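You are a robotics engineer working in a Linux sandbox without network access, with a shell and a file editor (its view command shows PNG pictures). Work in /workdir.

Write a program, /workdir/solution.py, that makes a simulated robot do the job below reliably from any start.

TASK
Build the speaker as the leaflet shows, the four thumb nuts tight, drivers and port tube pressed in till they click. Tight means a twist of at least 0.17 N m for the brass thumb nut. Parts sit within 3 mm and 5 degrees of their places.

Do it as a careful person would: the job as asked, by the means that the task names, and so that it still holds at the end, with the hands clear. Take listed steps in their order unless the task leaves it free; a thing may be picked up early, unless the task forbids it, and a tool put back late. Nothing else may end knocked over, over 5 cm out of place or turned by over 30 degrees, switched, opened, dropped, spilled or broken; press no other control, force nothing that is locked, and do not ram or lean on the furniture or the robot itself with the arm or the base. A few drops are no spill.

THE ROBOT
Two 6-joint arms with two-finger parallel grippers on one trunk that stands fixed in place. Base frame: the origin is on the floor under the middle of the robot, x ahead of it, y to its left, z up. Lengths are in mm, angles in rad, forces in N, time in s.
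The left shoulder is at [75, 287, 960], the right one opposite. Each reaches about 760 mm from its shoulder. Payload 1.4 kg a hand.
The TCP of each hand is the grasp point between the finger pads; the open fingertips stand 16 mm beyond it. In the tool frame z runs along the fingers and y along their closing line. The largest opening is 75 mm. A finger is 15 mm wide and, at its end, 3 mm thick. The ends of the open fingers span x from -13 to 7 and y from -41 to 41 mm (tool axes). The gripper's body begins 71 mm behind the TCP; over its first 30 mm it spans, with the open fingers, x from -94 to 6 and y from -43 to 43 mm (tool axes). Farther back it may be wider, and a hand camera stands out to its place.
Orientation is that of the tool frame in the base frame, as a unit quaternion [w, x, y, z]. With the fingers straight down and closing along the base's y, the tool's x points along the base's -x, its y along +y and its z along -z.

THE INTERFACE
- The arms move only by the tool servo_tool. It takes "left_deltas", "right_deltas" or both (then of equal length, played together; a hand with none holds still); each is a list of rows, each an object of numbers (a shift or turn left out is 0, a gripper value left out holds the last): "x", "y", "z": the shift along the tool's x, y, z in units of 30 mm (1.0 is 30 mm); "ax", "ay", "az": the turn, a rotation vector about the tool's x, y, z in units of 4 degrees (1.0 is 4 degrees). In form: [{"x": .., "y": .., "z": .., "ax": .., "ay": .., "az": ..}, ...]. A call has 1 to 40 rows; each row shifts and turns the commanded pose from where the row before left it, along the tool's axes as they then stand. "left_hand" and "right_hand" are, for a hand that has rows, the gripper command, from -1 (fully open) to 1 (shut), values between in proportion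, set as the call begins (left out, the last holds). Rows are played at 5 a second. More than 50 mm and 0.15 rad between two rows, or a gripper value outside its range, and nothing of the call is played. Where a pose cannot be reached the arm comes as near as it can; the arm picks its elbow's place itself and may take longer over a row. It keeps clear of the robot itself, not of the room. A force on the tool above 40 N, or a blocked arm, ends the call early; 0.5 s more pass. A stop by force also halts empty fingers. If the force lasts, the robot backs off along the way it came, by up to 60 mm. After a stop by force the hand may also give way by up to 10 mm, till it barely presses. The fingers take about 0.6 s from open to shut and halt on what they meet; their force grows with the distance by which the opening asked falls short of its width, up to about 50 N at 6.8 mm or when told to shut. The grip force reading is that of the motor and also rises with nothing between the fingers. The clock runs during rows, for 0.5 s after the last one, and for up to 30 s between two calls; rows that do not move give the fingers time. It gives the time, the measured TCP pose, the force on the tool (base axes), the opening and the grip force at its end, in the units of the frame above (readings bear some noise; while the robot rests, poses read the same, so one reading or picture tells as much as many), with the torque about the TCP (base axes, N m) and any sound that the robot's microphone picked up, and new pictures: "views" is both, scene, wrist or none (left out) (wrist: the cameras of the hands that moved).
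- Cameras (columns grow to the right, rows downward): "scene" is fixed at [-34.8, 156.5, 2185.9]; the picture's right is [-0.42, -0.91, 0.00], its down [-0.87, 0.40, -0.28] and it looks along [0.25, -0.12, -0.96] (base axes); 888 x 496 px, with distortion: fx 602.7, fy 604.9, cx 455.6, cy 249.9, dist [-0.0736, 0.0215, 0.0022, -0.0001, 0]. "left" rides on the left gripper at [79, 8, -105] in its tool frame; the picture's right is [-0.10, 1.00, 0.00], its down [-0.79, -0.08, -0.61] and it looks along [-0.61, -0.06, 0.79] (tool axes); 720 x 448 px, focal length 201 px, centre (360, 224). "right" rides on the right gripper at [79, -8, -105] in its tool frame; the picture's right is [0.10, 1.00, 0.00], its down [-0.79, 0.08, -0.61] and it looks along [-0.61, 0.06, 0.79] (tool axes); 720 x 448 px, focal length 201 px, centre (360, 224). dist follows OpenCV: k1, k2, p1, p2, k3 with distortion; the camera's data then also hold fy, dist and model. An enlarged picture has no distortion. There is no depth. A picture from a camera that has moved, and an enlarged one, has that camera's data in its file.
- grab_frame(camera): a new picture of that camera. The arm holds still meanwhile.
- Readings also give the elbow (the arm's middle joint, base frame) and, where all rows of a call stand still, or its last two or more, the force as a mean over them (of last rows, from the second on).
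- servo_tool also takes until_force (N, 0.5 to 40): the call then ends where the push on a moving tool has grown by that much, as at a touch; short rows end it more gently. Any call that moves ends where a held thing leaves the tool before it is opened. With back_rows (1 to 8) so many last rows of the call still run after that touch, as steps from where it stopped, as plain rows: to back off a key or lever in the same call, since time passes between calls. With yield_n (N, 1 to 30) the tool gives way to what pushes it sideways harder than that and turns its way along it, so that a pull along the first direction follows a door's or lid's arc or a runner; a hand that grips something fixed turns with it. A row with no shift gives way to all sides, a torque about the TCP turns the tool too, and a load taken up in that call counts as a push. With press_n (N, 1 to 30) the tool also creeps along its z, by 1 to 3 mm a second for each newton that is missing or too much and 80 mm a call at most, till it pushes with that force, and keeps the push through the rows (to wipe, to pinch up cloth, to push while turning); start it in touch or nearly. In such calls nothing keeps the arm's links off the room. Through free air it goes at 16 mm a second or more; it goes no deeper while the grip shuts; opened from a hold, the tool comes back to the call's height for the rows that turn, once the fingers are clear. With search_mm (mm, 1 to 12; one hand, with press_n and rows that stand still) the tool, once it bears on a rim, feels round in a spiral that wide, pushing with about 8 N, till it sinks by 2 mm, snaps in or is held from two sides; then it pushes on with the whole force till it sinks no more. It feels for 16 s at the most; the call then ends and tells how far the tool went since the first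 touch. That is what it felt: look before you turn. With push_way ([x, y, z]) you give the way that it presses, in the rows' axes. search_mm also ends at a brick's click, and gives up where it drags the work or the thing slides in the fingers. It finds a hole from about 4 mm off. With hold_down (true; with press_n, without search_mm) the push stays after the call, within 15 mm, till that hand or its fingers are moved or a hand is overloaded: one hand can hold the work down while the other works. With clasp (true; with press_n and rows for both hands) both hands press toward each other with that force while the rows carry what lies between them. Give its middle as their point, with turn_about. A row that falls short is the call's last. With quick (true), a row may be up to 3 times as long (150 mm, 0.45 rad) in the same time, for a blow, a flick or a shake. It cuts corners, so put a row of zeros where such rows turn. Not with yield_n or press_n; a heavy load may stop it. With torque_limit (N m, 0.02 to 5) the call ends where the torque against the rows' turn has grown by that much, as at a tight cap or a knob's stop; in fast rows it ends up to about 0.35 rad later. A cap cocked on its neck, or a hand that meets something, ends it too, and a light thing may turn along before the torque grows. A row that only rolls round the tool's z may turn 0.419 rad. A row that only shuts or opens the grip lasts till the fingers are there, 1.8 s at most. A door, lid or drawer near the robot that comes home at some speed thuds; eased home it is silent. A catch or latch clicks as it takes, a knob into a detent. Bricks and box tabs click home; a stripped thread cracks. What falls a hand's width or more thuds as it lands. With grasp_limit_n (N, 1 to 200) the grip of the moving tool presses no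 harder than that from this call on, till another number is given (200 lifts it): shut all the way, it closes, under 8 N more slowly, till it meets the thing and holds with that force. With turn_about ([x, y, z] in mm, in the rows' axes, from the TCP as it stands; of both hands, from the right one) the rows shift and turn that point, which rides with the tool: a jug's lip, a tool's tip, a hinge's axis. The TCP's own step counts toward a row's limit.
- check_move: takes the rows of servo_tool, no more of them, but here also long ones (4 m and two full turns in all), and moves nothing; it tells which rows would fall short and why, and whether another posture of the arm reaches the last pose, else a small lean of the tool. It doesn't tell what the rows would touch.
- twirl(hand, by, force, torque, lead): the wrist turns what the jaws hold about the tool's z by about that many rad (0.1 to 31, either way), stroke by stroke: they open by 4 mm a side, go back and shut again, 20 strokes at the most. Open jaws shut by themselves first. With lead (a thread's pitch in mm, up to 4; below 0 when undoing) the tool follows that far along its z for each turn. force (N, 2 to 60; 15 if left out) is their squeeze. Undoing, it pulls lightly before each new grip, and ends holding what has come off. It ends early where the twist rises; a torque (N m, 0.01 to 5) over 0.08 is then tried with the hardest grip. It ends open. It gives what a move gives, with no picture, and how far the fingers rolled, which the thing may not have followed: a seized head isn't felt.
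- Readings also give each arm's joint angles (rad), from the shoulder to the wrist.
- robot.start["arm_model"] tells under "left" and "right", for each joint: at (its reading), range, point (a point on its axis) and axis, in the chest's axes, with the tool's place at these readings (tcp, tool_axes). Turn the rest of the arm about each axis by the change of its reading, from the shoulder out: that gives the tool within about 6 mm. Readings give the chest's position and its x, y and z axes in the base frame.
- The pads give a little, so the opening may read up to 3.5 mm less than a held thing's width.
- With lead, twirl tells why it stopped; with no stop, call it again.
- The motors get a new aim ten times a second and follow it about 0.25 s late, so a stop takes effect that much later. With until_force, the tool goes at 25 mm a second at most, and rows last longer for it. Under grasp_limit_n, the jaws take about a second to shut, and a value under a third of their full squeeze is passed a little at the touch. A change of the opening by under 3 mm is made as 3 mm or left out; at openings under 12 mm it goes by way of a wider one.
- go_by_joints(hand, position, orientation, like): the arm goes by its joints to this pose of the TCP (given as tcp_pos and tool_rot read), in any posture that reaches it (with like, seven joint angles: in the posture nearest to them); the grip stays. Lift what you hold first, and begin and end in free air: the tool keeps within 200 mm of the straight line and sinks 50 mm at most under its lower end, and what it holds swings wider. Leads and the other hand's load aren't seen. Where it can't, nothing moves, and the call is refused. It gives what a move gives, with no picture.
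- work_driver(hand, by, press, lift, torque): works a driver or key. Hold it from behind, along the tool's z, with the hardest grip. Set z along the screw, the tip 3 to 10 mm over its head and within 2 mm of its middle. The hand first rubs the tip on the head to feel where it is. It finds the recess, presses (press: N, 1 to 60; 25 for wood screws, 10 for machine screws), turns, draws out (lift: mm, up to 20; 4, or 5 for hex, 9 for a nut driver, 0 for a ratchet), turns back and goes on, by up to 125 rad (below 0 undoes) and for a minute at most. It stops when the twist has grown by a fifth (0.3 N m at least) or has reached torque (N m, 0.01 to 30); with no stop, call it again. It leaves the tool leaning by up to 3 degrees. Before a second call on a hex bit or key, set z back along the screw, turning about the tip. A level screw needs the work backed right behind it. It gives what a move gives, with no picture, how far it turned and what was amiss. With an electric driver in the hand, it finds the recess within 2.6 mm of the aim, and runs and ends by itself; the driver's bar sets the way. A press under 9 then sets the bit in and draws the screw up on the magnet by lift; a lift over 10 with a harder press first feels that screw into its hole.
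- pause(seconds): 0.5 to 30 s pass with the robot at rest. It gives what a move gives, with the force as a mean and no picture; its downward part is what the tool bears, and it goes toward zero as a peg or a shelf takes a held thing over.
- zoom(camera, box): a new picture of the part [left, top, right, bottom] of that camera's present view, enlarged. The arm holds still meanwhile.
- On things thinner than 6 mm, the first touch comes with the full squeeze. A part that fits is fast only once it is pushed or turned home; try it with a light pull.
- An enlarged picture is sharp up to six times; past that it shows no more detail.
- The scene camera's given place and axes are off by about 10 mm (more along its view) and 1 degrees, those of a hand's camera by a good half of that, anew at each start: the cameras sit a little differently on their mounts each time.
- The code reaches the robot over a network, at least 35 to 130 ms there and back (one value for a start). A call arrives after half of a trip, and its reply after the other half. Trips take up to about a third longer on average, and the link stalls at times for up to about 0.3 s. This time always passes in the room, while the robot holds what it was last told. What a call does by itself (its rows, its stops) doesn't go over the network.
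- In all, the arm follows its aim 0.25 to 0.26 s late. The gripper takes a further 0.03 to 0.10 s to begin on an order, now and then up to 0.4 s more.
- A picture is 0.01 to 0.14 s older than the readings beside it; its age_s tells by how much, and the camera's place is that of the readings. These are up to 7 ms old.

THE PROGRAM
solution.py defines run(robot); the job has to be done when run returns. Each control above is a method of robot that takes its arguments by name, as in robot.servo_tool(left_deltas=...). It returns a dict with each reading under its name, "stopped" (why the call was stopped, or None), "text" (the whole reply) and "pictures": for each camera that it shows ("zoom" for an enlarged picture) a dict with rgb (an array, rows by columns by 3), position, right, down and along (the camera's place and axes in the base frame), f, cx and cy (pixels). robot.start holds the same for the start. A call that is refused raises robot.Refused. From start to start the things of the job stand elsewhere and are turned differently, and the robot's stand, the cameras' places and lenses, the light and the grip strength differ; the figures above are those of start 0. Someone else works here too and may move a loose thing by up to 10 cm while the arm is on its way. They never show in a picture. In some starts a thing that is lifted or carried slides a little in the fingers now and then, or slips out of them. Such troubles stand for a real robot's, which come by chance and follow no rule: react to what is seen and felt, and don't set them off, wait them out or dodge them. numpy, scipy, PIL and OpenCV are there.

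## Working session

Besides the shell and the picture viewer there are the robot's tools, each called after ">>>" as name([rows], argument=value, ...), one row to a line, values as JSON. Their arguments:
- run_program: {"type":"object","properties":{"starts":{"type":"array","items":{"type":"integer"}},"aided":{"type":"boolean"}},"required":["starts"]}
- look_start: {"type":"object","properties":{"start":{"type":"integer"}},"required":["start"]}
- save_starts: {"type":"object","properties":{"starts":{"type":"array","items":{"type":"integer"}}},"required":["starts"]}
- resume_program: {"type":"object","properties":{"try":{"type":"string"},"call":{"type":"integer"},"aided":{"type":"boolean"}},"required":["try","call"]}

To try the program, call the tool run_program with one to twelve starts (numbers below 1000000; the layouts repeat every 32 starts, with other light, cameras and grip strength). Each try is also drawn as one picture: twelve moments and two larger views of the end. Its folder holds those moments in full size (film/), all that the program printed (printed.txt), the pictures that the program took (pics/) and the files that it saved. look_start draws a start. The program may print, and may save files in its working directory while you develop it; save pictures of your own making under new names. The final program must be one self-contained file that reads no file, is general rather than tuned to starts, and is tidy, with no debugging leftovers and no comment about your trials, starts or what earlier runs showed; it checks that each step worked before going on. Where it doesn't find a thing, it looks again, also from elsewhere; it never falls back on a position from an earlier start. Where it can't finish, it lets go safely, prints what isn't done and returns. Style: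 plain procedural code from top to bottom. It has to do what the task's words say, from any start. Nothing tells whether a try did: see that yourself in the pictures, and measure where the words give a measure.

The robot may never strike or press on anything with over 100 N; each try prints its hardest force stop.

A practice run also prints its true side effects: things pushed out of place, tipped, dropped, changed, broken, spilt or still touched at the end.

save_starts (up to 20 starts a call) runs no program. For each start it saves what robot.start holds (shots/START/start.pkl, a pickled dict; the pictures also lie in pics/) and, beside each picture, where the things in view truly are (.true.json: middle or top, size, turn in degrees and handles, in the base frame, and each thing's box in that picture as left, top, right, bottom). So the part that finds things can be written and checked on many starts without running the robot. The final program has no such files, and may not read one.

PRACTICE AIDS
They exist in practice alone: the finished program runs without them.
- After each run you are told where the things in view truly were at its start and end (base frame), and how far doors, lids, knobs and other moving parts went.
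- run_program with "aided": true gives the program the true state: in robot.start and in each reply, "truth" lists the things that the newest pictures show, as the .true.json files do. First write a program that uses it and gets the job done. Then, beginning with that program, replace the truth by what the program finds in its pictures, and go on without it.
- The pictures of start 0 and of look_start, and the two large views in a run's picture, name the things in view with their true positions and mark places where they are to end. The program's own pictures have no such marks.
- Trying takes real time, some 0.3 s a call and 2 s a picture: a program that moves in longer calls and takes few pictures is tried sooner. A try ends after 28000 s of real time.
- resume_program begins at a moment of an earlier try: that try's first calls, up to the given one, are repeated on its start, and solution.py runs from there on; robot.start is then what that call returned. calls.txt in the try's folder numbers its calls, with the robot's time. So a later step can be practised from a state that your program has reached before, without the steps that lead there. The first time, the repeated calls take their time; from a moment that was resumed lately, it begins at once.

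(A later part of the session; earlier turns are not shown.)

```bash
cd /workdir && cat src/j_building.py; cat dev/harness.py; cat dev/build.sh dev/res.sh dev/nt.sh dev/ed.py dev/sumry.py
```

```text
# ---------------------------------------------------------------- the steps of the leaflet

ASIDES = np.mgrid[-5:5:41j, -5:5:41j].reshape(2, -1).T
NUT_SEAT, PITCH = 27.0, 1.0
SNUG, TIGHT = 0.25, 0.42
PRESS_OPENINGS = {WOOFER: 50, TWEETER: 34, TUBE: 29}


def over(place, height):
    """The tool's pose that holds the part that high over its place in the cabinet."""
    return cell.cabinet.pose @ shift(z=height) @ place @ inv(cell.in_hand)


def off_place(hand, place):
    """How far the middle of the held part is from its place, along the cabinet's axes."""
    centre = cell.held.kind.middle
    return apply(inv(cell.cabinet.pose) @ tool(hand) @ cell.in_hand, centre) - apply(place, centre)


def line_up(hand, place, height, within):
    for more in np.arange(5) * 0.2:
        settle(hand, over(place, height))
        if np.hypot(*off_place(hand, place)[:2]) < within + more:
            break


def look_and_line_up(hand, step, place):
    check_hold(hand)
    if not comfort(hand, over(place, step.rests)[None], cell.span, clearance_maps()[:1], -5)[0]:
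        raise Trouble(f'the {step.kind.name} has slid in the hand')
    settle(hand, over(place, step.engages[0] + 4))
    check_speaker(hand)


def enter(hand, step, place):
    """Lower the held part gently where it is likeliest to go in, and so on, until it sinks past where it engages."""
    top, bottom = step.engages
    sight = (inv(cell.cabinet.pose) @ tool(hand))[:2, 1]
    across = ASIDES @ unit(sight)
    chance = (1 + ((ASIDES ** 2).sum(1) + across ** 2) / 8) ** -2.5
    for peck in range(24):
        aim = shift(*ASIDES[chance.argmax()]) @ place
        if peck % 4 == 0:
            look_and_line_up(hand, step, aim)
        if peck % 4 or np.hypot(*off_place(hand, aim)[:2]) > step.within:
            line_up(hand, aim, top + 4, step.within)
        above = off_place(hand, place)
        push(hand, over(aim, bottom - 6), pace=2.5)
        below = off_place(hand, place)
        if below[2] < bottom - 2.5:
            return
        for tried in (above, below):
            chance *= 1 - 0.55 * np.exp(-((ASIDES - tried[:2]) ** 2).sum(1) / step.within ** 2)
        push(hand, over(aim, top + 8), pace=12, rest=0)
    raise Trouble(f'the {step.kind.name} does not go in')


def confirm(hand, thing, place, slack):
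    """See that a part that was let go sits at its place."""
    thing.pose = cell.cabinet.pose @ place
    if thing.kind is not BAFFLE:
        check_speaker(hand)
        thing.pose = cell.cabinet.pose @ place
    view = look(hand, thing)
    seated = refit([view], thing, 3, [3, 3, 0.3, 0.3, 0.3, 3])
    found = refit([view], thing, 9, [6, 6, 4, 8, 8, 8])
    found = seated if seated.share > 0.8 * found.share else found
    if found.share < 0.4:
        forget(thing)
        raise Trouble(f'the {thing.kind.name} is not seen at its place')
    if np.any(np.greater(gap(found.pose, thing.pose), (slack, 5))):
        thing.pose = found.pose
        raise Trouble(f'the {thing.kind.name} is off its place')
    thing.place = place


def fit_in(hand, step, place):
    """Bring the held part to its place in the speaker."""
    thing = cell.held
    clear = max(step.engages[0], -apply(place, thing.kind.points)[:, 2].min()) + 20
    travel(hand, over(place, clear))
    check_speaker(hand, 8)
    enter(hand, step, place)
    for extra in (0, 4, 8):
        push(hand, over(place, (step.rests or -3) - extra), pace=6)
        if off_place(hand, place)[2] < step.rests + 2.5:
            break
        check_hold(hand)
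    else:
        raise Trouble(f'the {thing.kind.name} is stuck above its place')
    let_go(hand, step.gape, 55 - min(place[2, 3], 0) / 2)
    confirm(hand, thing, place, step.slack)


def bring(step, place):
    """Move the best placed loose part one stage on toward a place. Tells whether it is there."""
    goal = cell.cabinet.pose @ shift(z=step.rests) @ place
    plans = []
    for thing in sorted(loose(step.kind), key=lambda thing: gap(thing.pose, goal)[0]):
        plans.append((plan_move(thing, goal[None], step.gape), thing))
        if plans[-1][0].merit > 0.1:
            break
    plan, thing = max(plans, key=lambda entry: entry[0].merit)
    if plan.merit <= 0:
        raise Trouble(f'no way was found to bring a {step.kind.name} to its place')
    place = place @ inv(goal) @ plan.goal
    take(thing, plan, step.force)
    if plan.final:
        fit_in(plan.hand, step, place)
    else:
        set_down(plan.hand, plan.goal)
    return plan.final


def bring_cabinet():
    """Move the cabinet one stage on toward where the whole job is in reach. Tells whether it is there."""
    plan = plan_cabinet()
    if plan is None or plan.merit <= 0:
        return True
    take(cell.cabinet, plan)
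    set_down(plan.hand, plan.goal)
    return False


def hover_at(nut):
    """Bring the better hand over a nut and see how high the nut stands. Gives the hand and its holds along a stroke."""
    hand, arc = plan_arc(nut)
    travel(hand, shift(z=25) @ nut.pose @ arc[0], opening=NUT_OPENING)
    check_speaker(hand, 8)
    if refit([look(hand, nut)], nut, 4, [3, 3, 2, 1, 1, 1]).share < 0.4:
        forget(nut)
        raise Trouble('a thumb nut is gone from its stud')
    settle(hand, nut.pose @ arc[0])
    return hand, arc


def run_down(nut):
    """Turn a nut stroke by stroke until it bites."""
    hand, arc = hover_at(nut)
    for _ in range(int(8 * 48 / len(arc))):
        tools = nut.pose @ arc
        bites = push(hand, tools[0], *tools[::2], pace=32, opening=0, rest=0, quick=True, torque_limit=SNUG)
        reached = gap(tools, tool(hand))[1].argmin()
        nut.place = shift(z=-min(reached / 48 * PITCH, nut.place[2, 3] - NUT_SEAT)) @ nut.place
        nut.pose = cell.cabinet.pose @ nut.place
        if bites:
            break
        push(hand, tools[reached], *tools[reached:0:-3], tools[0], pace=48, opening=NUT_OPENING, rest=0, quick=True)
    grip(hand, NUT_OPENING)
    push(hand, shift(z=25) @ tool(hand), pace=12, rest=0)
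    renew_aim(hand)


def tighten(nut):
    """Run a nut down, then turn it on in small steps, reading the twist at rest. Tells whether it is tight."""
    run_down(nut)
    hand, arc = hover_at(nut)
    grip(hand, 0)
    for grasp in arc[1:9]:
        push(hand, nut.pose @ grasp, pace=10, rest=2)
        nut.done = cell.readings[hand + '_wrist_torque'][2] > TIGHT
        if nut.done:
            break
    grip(hand, NUT_OPENING)
    push(hand, shift(z=30) @ tool(hand), pace=12)
    found = refit([look(hand, nut)], nut, 4, [3, 3, 3, 1, 1, 1])
    nut.done &= (inv(cell.cabinet.pose) @ found.pose)[2, 3] < NUT_SEAT + 2.5
    return nut.done


def press_home(thing):
    """Press on a part's flange with both fingertips, harder and harder until it clicks. Tells whether it did."""
    opening = PRESS_OPENINGS[thing.kind]
    holds = product(ROUND, spin('y', 180 - np.array([0, 10, 20, 30])), shift(z=-16))
    tools = thing.pose @ holds
    ease = {hand: comfort(hand, shift(z=4) @ tools, opening, clearance_maps(thing)) / (1 + gap(tools, tool(hand))[1] / 300) for hand in HANDS}
    hand = max(HANDS, key=lambda hand: ease[hand].max() * (1 + (hand == cell.active)))
    hold = holds[ease[hand].argmax()]
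    travel(hand, shift(z=22) @ thing.pose @ hold, opening)
    check_speaker(hand, 5)
    settle(hand, shift(z=7) @ thing.pose @ hold)
    cell.sounds = ''
    for depth in range(20, 90, 8):
        push(hand, shift(z=-depth) @ thing.pose @ hold, pace=5)
        thing.done = 'snap' in cell.sounds
        if thing.done or cell.readings[hand + '_force'][2] > 29:
            break
    push(hand, thing.pose @ hold, shift(z=35) @ thing.pose @ hold, pace=12)
    return thing.done


def part_at(step, place):
    return next((thing for thing in parts(step.kind) if thing.place is not None and np.abs(thing.place - place)[:2, 3].max() < 1), None)


def fill(step, place):
    """One attempt at getting a part to a place. Tells whether it is there."""
    if not loose(step.kind) and not look_again(lambda: loose(step.kind), cell.last_seen[step.kind]):
        raise Defeat(f'a {step.kind.name} was not found')
    return bring(step, place)


def finish(step, place):
    """One attempt at making the part at a place fast. Tells whether it is."""
    thing = part_at(step, place)
    if thing is None:
        fill(step, place)
        return False
    return tighten(thing) if step.kind is NUT else press_home(thing)


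def persist(attempt, *arguments):
    """Repeat an attempt until it works; after trouble, get clear and look round first."""
    upset = False
    for _ in range(12):
        try:
            if upset:
                get_clear()
                look_again(lambda: True, middle(cell.cabinet))
                upset = False
            if attempt(*arguments):
                return
        except Trouble as trouble:
            print(f'{trouble}; trying again')
            upset = True
    raise Defeat('it did not work in 12 attempts')


def build():
    persist(bring_cabinet)
    for step in STEPS.values():
        for place in step.places:
            persist(fill, step, place)
            if step.kind in PRESS_OPENINGS:
                persist(finish, step, place)
        if step.kind is NUT:
            for place in sorted(step.places, key=lambda place: (cell.cabinet.pose @ place)[1, 3]):
                persist(finish, step, place)


def not_done():
    """The leaflet's steps that are still open."""
    return [step.kind.name for step in STEPS.values() for place in step.places
            if not (thing := part_at(step, place)) or step.kind.symmetry is ROUND and not thing.done]


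def run(robot):
    start_up(robot)
    try:
        survey()
        build()
    except (Trouble, Defeat) as reason:
        print(f'Giving up: {reason}')
    for _ in range(3):
        try:
            get_clear()
            park(cell.active)
            break
        except Trouble as trouble:
            print(trouble)
    print('Not done: ' + ', '.join(not_done()) if not_done() else 'The speaker is built.')


# ======== dev harness (not in the final program)
import pickle, sys, time, traceback, io
np.set_printoptions(precision=2, suppress=True, linewidth=200)
LOG=[]; NOTE=open('note.txt','w'); T0=time.time()
def note(*a): _print('%.0f #%d'%(cell.readings['time_s'],len(LOG)-1),*a,file=NOTE,flush=True)
_print=print
def print(*a):
    note('PRINT',*a); t=str(a[0])[:60]
    if t!=getattr(cell,'said',None): _print('#%d'%(len(LOG)-1),t)
    cell.said=t
_call=call
def call(name, **kw):
    r=_call(name,**kw)
    LOG.append(dict(name=name,kw=kw,r={k:v for k,v in r.items() if k!='pictures'},state={k:v for k,v in cell.readings.items() if k not in('pictures','truth','arm_model')},
        pics={c:{k:v for k,v in p.items() if k!='rgb'} for c,p in (r.get('pictures') or {}).items()},flaws={h:f.copy() for h,f in cell.flaws.items()},
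        world=freeze() if name=='zoom' else None))
    if r.get('stopped'): note('STOP',name,r['stopped'])
    if r.get('heard'): note('HEARD',r['heard'])
    return r
def dev_start(robot):
    r=robot.start
    LOG.append(dict(name='start',kw=None,r={k:v for k,v in r.items() if k!='pictures'},state={k:v for k,v in r.items() if k!='pictures'},pics={c:{k:v for k,v in p.items() if k!='rgb'} for c,p in (r.get('pictures') or {}).items()}))
def dev_save(): pickle.dump(LOG,open('log.pkl','wb'))
def show(p): return '(%.1f %.1f %.1f y%.1f t%.1f)'%(*p[:3,3],heading(p),np.degrees(np.arccos(np.clip(abs(p[2,2]),-1,1))))
def diff(a,b):
    t=twist_between(a,b); return '[%.1f %.1f %.1f|%.1f %.1f %.1f]'%(*t[:3],*np.degrees(t[3:]))
def dev_draw(view,things,tag):
    im=np.ascontiguousarray((np.exp(view.log)-12).clip(0,255).astype('uint8')[:,:,::-1])
    cv2.drawContours(im,cv2.findContours(view.free,cv2.RETR_LIST,cv2.CHAIN_APPROX_NONE)[0],-1,(160,60,0),1)
    for t,pose in things:
        for name,ed in visible_edges(view,t.kind,pose,screens(t)):
            for q in to_pixels(view,apply(pose,ed[:,:3])): cv2.circle(im,(int((q[0]-.5)*16),int((q[1]-.5)*16)),16,(0,255,0),-1,cv2.LINE_AA,4)
    cv2.putText(im,'%d %s'%(len(LOG)-1,tag),(5,20),0,0.6,(255,255,0),2); cv2.imwrite('ov_%03d.jpg'%(len(LOG)-1),im)
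_refit,_snap=refit,snap
def snap(*a,**k):
    cell.view=_snap(*a,**k); return cell.view
def refit(views,thing,*a,**k):
    f=_refit(views,thing,*a,**k)
    if len(views)==1 and views[0] is cell.view:
        note('  refit',thing.kind.name,'%.2f n%d'%(f.share,f.count),diff(thing.pose,f.pose)); dev_draw(views[0],[(thing,f.pose)],'%.2f'%f.share)
    return f
_off=off_place
def off_place(h,place):
    r=_off(h,place)
    if getattr(cell,'noted',None)==len(LOG): return r
    cell.noted=len(LOG); note('  off',diff(place,inv(cell.cabinet.pose)@tool(h)@cell.in_hand),'F',np.round(cell.readings[h+'_force']),'w',width(h)); return r
def status(h,goal=None,tag=''):
    r=cell.readings; note(tag,'F',np.round(r[h+'_force'],1),'T',np.round(r[h+'_wrist_torque'],2),'w',r[h+'_width'],'g',r[h+'_grasp_force'],diff(goal,tool(h)) if goal is not None else '')
KINDS={k.name:k for k in list(globals().values()) if isinstance(k,Record) and hasattr(k,'solids')}
def freeze():
    d={k:v for k,v in vars(cell).items() if k not in ('robot','things','boards','cabinet','held','view','lenses','readings','last_seen')}
    d['lenses']={h:{k:v for k,v in l.items() if k!='rgb'} for h,l in cell.lenses.items()}
    d['readings']={k:v for k,v in cell.readings.items() if k not in('pictures','truth','arm_model','text')}
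    d['last_seen']={k.name:v for k,v in getattr(cell,'last_seen',{}).items()}
    d['things']=[{**vars(t),'kind':t.kind.name} for t in cell.things]; d['heldi']=cell.things.index(cell.held) if cell.held else None
    return pickle.dumps(d)
def checkpoint(tag):
    open('cp_%03d.pkl'%(len(LOG)-1),'wb').write(freeze()); note('CHECKPOINT',tag,'real %d cpu %d'%(time.time()-T0,time.process_time()))
def restore(robot,d):
    vars(cell).update(d); cell.robot=robot; cell.things=[Record(**{**t,'kind':KINDS[t['kind']]}) for t in d['things']]
    cell.last_seen={KINDS[k]:v for k,v in d['last_seen'].items()}
    cell.boards=[t for t in cell.things if t.kind is BOARD]; cell.cabinet=[t for t in cell.things if t.kind is CABINET][0]
    cell.held=cell.things[d['heldi']] if d['heldi'] is not None else None
def _trace(name,before=None,after=None):
    fn=globals()[name]
    def g(*a,**k):
        if before: before(*a,**k)
        r=fn(*a,**k)
        if after: after(r,*a,**k)
        return r
    globals()[name]=g
def _things(*a):
    for t in cell.things[1:]: note('   ',t.kind.name,show(shift(*middle(t)-t.pose[:3,3])@t.pose),'' if t.place is None else 'placed')
_trace('survey',after=_things)
_trace('look_again',lambda *a:note('LOOK AGAIN'),lambda r,*a:note('missing',[k.name for k in missing()]))
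_trace('get_clear',lambda:status(cell.active,tag='GET CLEAR'))
_trace('bring_cabinet',lambda:checkpoint('cabinet'))
_trace('fill',lambda s,p:checkpoint('fill '+s.kind.name))
_trace('tighten',lambda n:checkpoint('tighten'),lambda r,n:note('tight',r))
_trace('press_home',lambda n:checkpoint('press '+n.kind.name),lambda r,n:note('pressed',r))
_trace('take',lambda t,p,*a:note('TAKE',t.kind.name,show(t.pose),p.hand,'span',p.span,show(t.pose@p.relabel@p.grasp),'merit %.2f'%p.merit,'final' if p.final else 'stop',show(p.goal)),
       lambda r,t,p,*a:status(p.hand,tag='  taken'))
_trace('set_down',lambda h,p:note('SET DOWN',show(p)))
_trace('let_go',lambda h,*a:status(h,tag='  let go'))
_survey=survey
def dev_resume(robot):
    import base64; restore(robot,pickle.loads(base64.b64decode(RESUME))); LOG.extend([LOG[0]]*RESUME_AT)
_run=run
def run(robot):
    dev_start(robot)
    if 'RESUME' in globals(): globals().update(start_up=dev_resume,survey=lambda:None)
    try: _run(robot)
    except Exception: _print(traceback.format_exc()[-900:])
    finally: dev_save(); _print('t %d real %d from %s'%(cell.readings['time_s'],time.time()-T0,time.strftime('%H:%M',time.gmtime(T0))))
#!/bin/bash
# build.sh [x.py] : with an argument, a dev build (harness + experiment); without, the final program
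cd /workdir; cat src/[a-z]_*.py > dev/lib.py
if [ -n "$1" ]; then cat dev/lib.py dev/harness.py "$@" > solution.py; else cp dev/lib.py solution.py; fi
python3 -m py_compile solution.py
#!/bin/bash
# res.sh RUN CALL x.py : dev build that restores the checkpoint of that run
cd /workdir; d=runs/$1; printf "RESUME='%s'\nRESUME_AT=%d\n" "$(base64 -w0 $d/cp_$(printf %03d $2).pkl)" $2 > /tmp/resume.py
dev/build.sh /tmp/resume.py "${@:3}"; echo $d
#!/bin/bash
# nt.sh RUN FROM TO : notes in a range of calls, without routine speaker fits
awk -v a=$2 -v b=$3 '{n=substr($2,2)+0; if(n>=a && n<=b) print}' /workdir/runs/$1/note.txt | grep -v -E "refit (cabinet|baffle) 0.[6789].*\[-?[01]\.. -?[01]\.. -?[01]\..\|" | cut -d' ' -f2- | sed 's/  */ /g' | cut -c1-${4:-170}
def sub(f,a,b,new):
    f='/workdir/src/'+f; s=open(f).read(); i=s.index(a); j=s.index(b,i) if b else len(s); open(f,'w').write(s[:i]+new+s[j:])
def rep(f,a,b):
    f='/workdir/src/'+f; s=open(f).read(); assert a in s,(f,a); open(f,'w').write(s.replace(a,b))
import sys,re,glob
for d in sorted(glob.glob(f'/workdir/runs/{sys.argv[1]}*')):
    out=d.split('/')[-1]+':'; cur=None; pecks=0; ev=[]
    for l in open(d+'/note.txt'):
        w=l.split()
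        if len(w)<3: continue
        if w[2]=='TAKE':
            name=l.split('TAKE ')[1].split(' (')[0].split()[-1][:2].upper(); m=re.search(r'(left|right) span [\d.]+ \(.*? t([\d.]+)\)',l)
            out+=' %s%s%s'%(name,m.group(1)[0],'>' if ' stop ' in l else '')
        elif w[2]=='PECK': out+='.'
        elif w[2]=='PRINT': out+=' <%s %s>'%(w[1],' '.join(w[3:]).replace('; trying again','').replace('the ','').replace('stopped in row ','r')[:42])
        elif w[2]=='tight': out+=' T' if w[3]=='True' else ' t'
        elif w[2]=='pressed': out+='P' if w[3]=='True' else 'p'
        elif w[2]=='HEARD' and 'snap' not in l: out+=' {%s %s}'%(w[1],' '.join(w[3:]))
    print(out,w[0]+'s')
```

```bash
cd /workdir && for r in 030_start1 030_start5 030_start8 030_start14 027_start0; do echo $r; awk '/TAKE/{k=$4} /  off /{o=$0} /let go/{ if (k=="thumb") print "   ", o}' runs/$r/note.txt | cut -c1-110; done; cat dev/plansim.py | head -50
```

```text
030_start1
    405 #194   off [-0.3 -0.7 -0.6|-0.0 0.1 -0.1] F [0. 0. 3.] w 22.4
    436 #212   off [0.4 0.1 0.2|-0.2 0.3 -0.3] F [ 0. -0.  2.] w 22.1
    475 #236   off [-0.1 0.8 3.4|0.2 0.0 0.2] F [-0.  1. 15.] w 22.7
    516 #261   off [-1.2 -0.0 -1.0|-0.3 -0.1 0.4] F [-2. -0.  1.] w 21.4
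    549 #279   off [1.8 -0.7 1.5|-0.1 -0.2 -0.3] F [ 0. -0.  2.] w 22.7
030_start5
    342 #157   off [-0.3 -0.3 -0.2|-0.1 -0.1 0.3] F [1. 2. 2.] w 22.7
    385 #182   off [0.4 0.9 0.6|0.1 -0.1 -0.1] F [2. 1. 4.] w 21.3
    416 #200   off [-0.0 0.0 -1.0|-0.2 0.1 0.2] F [-0.  1.  3.] w 21.9
    476 #234   off [0.7 0.7 0.4|0.1 -0.1 0.2] F [-0. -1.  2.] w 21.1
030_start8
    408 #187   off [-0.4 1.2 2.7|1.3 -0.2 0.2] F [1. 2. 7.] w 21.1
    408 #187   off [-0.4 1.2 2.7|1.3 -0.2 0.2] F [1. 2. 7.] w 21.1
    509 #238   off [1.1 -0.2 -0.5|-0.1 -0.1 0.0] F [-0. -2.  1.] w 22.1
    563 #262   off [0.6 -0.2 -0.1|-0.2 -0.4 0.1] F [-0. -1.  2.] w 21.1
    646 #310   off [-1.0 1.6 -1.5|0.3 0.5 -0.0] F [2. 1. 1.] w 22.6
    646 #310   off [-1.0 1.6 -1.5|0.3 0.5 -0.0] F [2. 1. 1.] w 22.6
    719 #344   off [0.9 -0.9 1.7|-0.0 -0.1 -0.1] F [-0. -0.  3.] w 21.4
030_start14
    355 #162   off [-0.1 1.0 3.3|0.4 0.2 -0.1] F [-0.  1.  8.] w 21.5
    406 #189   off [-0.6 -0.2 -0.3|-0.2 0.1 0.1] F [1. 1. 2.] w 22.2
    406 #189   off [-0.6 -0.2 -0.3|-0.2 0.1 0.1] F [1. 1. 2.] w 22.2
    552 #249   off [-0.4 0.7 -0.2|-0.0 0.1 -0.0] F [0. 0. 3.] w 21.2
    591 #268   off [-1.1 1.1 -0.5|0.6 0.3 0.2] F [-0. -1.  2.] w 21.2
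027_start0
    534 #302   off 1.1 0.5 [-0.7 -0.7 0.5|-0.2 0.2 0.0] F [-0. -0.  3.] w 22.7
    534 #302   off 1.1 0.5 [-0.7 -0.7 0.5|-0.2 0.2 0.0] F [-0. -0.  3.] w 22.7
    597 #333   off 1.5 -0.5 [-0.3 -1.4 -0.5|-0.1 0.2 0.2] F [ 1. -2.  1.] w 22.0
    644 #358   off 0.9 0.6 [-0.8 -0.3 0.6|-0.1 0.1 -0.2] F [0. 2. 3.] w 21.2
    644 #358   off 0.9 0.6 [-0.8 -0.3 0.6|-0.1 0.1 -0.2] F [0. 2. 3.] w 21.2
    784 #454   off 1.6 -0.1 [1.5 -0.7 -0.1|-0.0 0.0 -0.1] F [-3.  1.  1.] w 22.3
from rp import *
from truth import *
import time,sys
cell.flaws={h:FLAWS_USUAL.copy() for h in HANDS}
def tl(p): return np.degrees(np.arccos(np.clip(-p[2,2],-1,1)))
for s in map(int,sys.argv[1:]):
    world(s); t0=time.time(); out='%2d '%s; cab=cell.cabinet; cab.place=np.eye(4)
    new_thing(LEAFLET,shift(np.mean([b.pose[0,3] for b in cell.boards])+205,0,740))
    for k in range(4):
        p=plan_cabinet()
        if p is None: break
        out+='[%s%d %.2f>(%d %d %d)]'%(p.hand[0],tl(cab.pose@p.grasp),p.merit,*p.goal[:2,3],heading(p.goal))
        if p.merit<=0: break
        cab.pose=p.goal
    for kind,st in STEPS.items():
        out+=' '+kind.name.split()[-1][:2].upper()
        for pl in st.places:
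            if not loose(kind): out+='?'; continue
            goal=cab.pose@shift(z=st.rests)@pl
            for k in range(5):
                plans=[]
                for t in sorted(loose(kind),key=lambda t:gap(t.pose,goal)[0]):
                    plans.append((plan_move(t,goal[None],st.gape),t))
                    if plans[-1][0].merit>0.1: break
                p,t=max(plans,key=lambda e:e[0].merit); t.pose=p.goal
                if kind is NUT and not p.final and p.goal[2,2]>0.8: t.pose=level(p.goal,support(*p.goal[:2,3])+15)
                out+=('%s%d'%(p.hand[0],tl(p.goal@p.grasp)) if p.merit>0 else '!!!!')+('(%d)'%(p.merit*10) if p.final else '>')
                if p.final or p.merit<=0: break
            t.place=pl; t.pose=cab.pose@pl
        if kind is NUT:
            for t in parts(NUT):
                try: h,a=plan_arc(t); out+=' %s%d/%d'%(h[0],len(a),tl(a[0]))
                except Trouble: out+=' XX'
    print(out,'%ds'%(time.time()-t0),flush=True)
```

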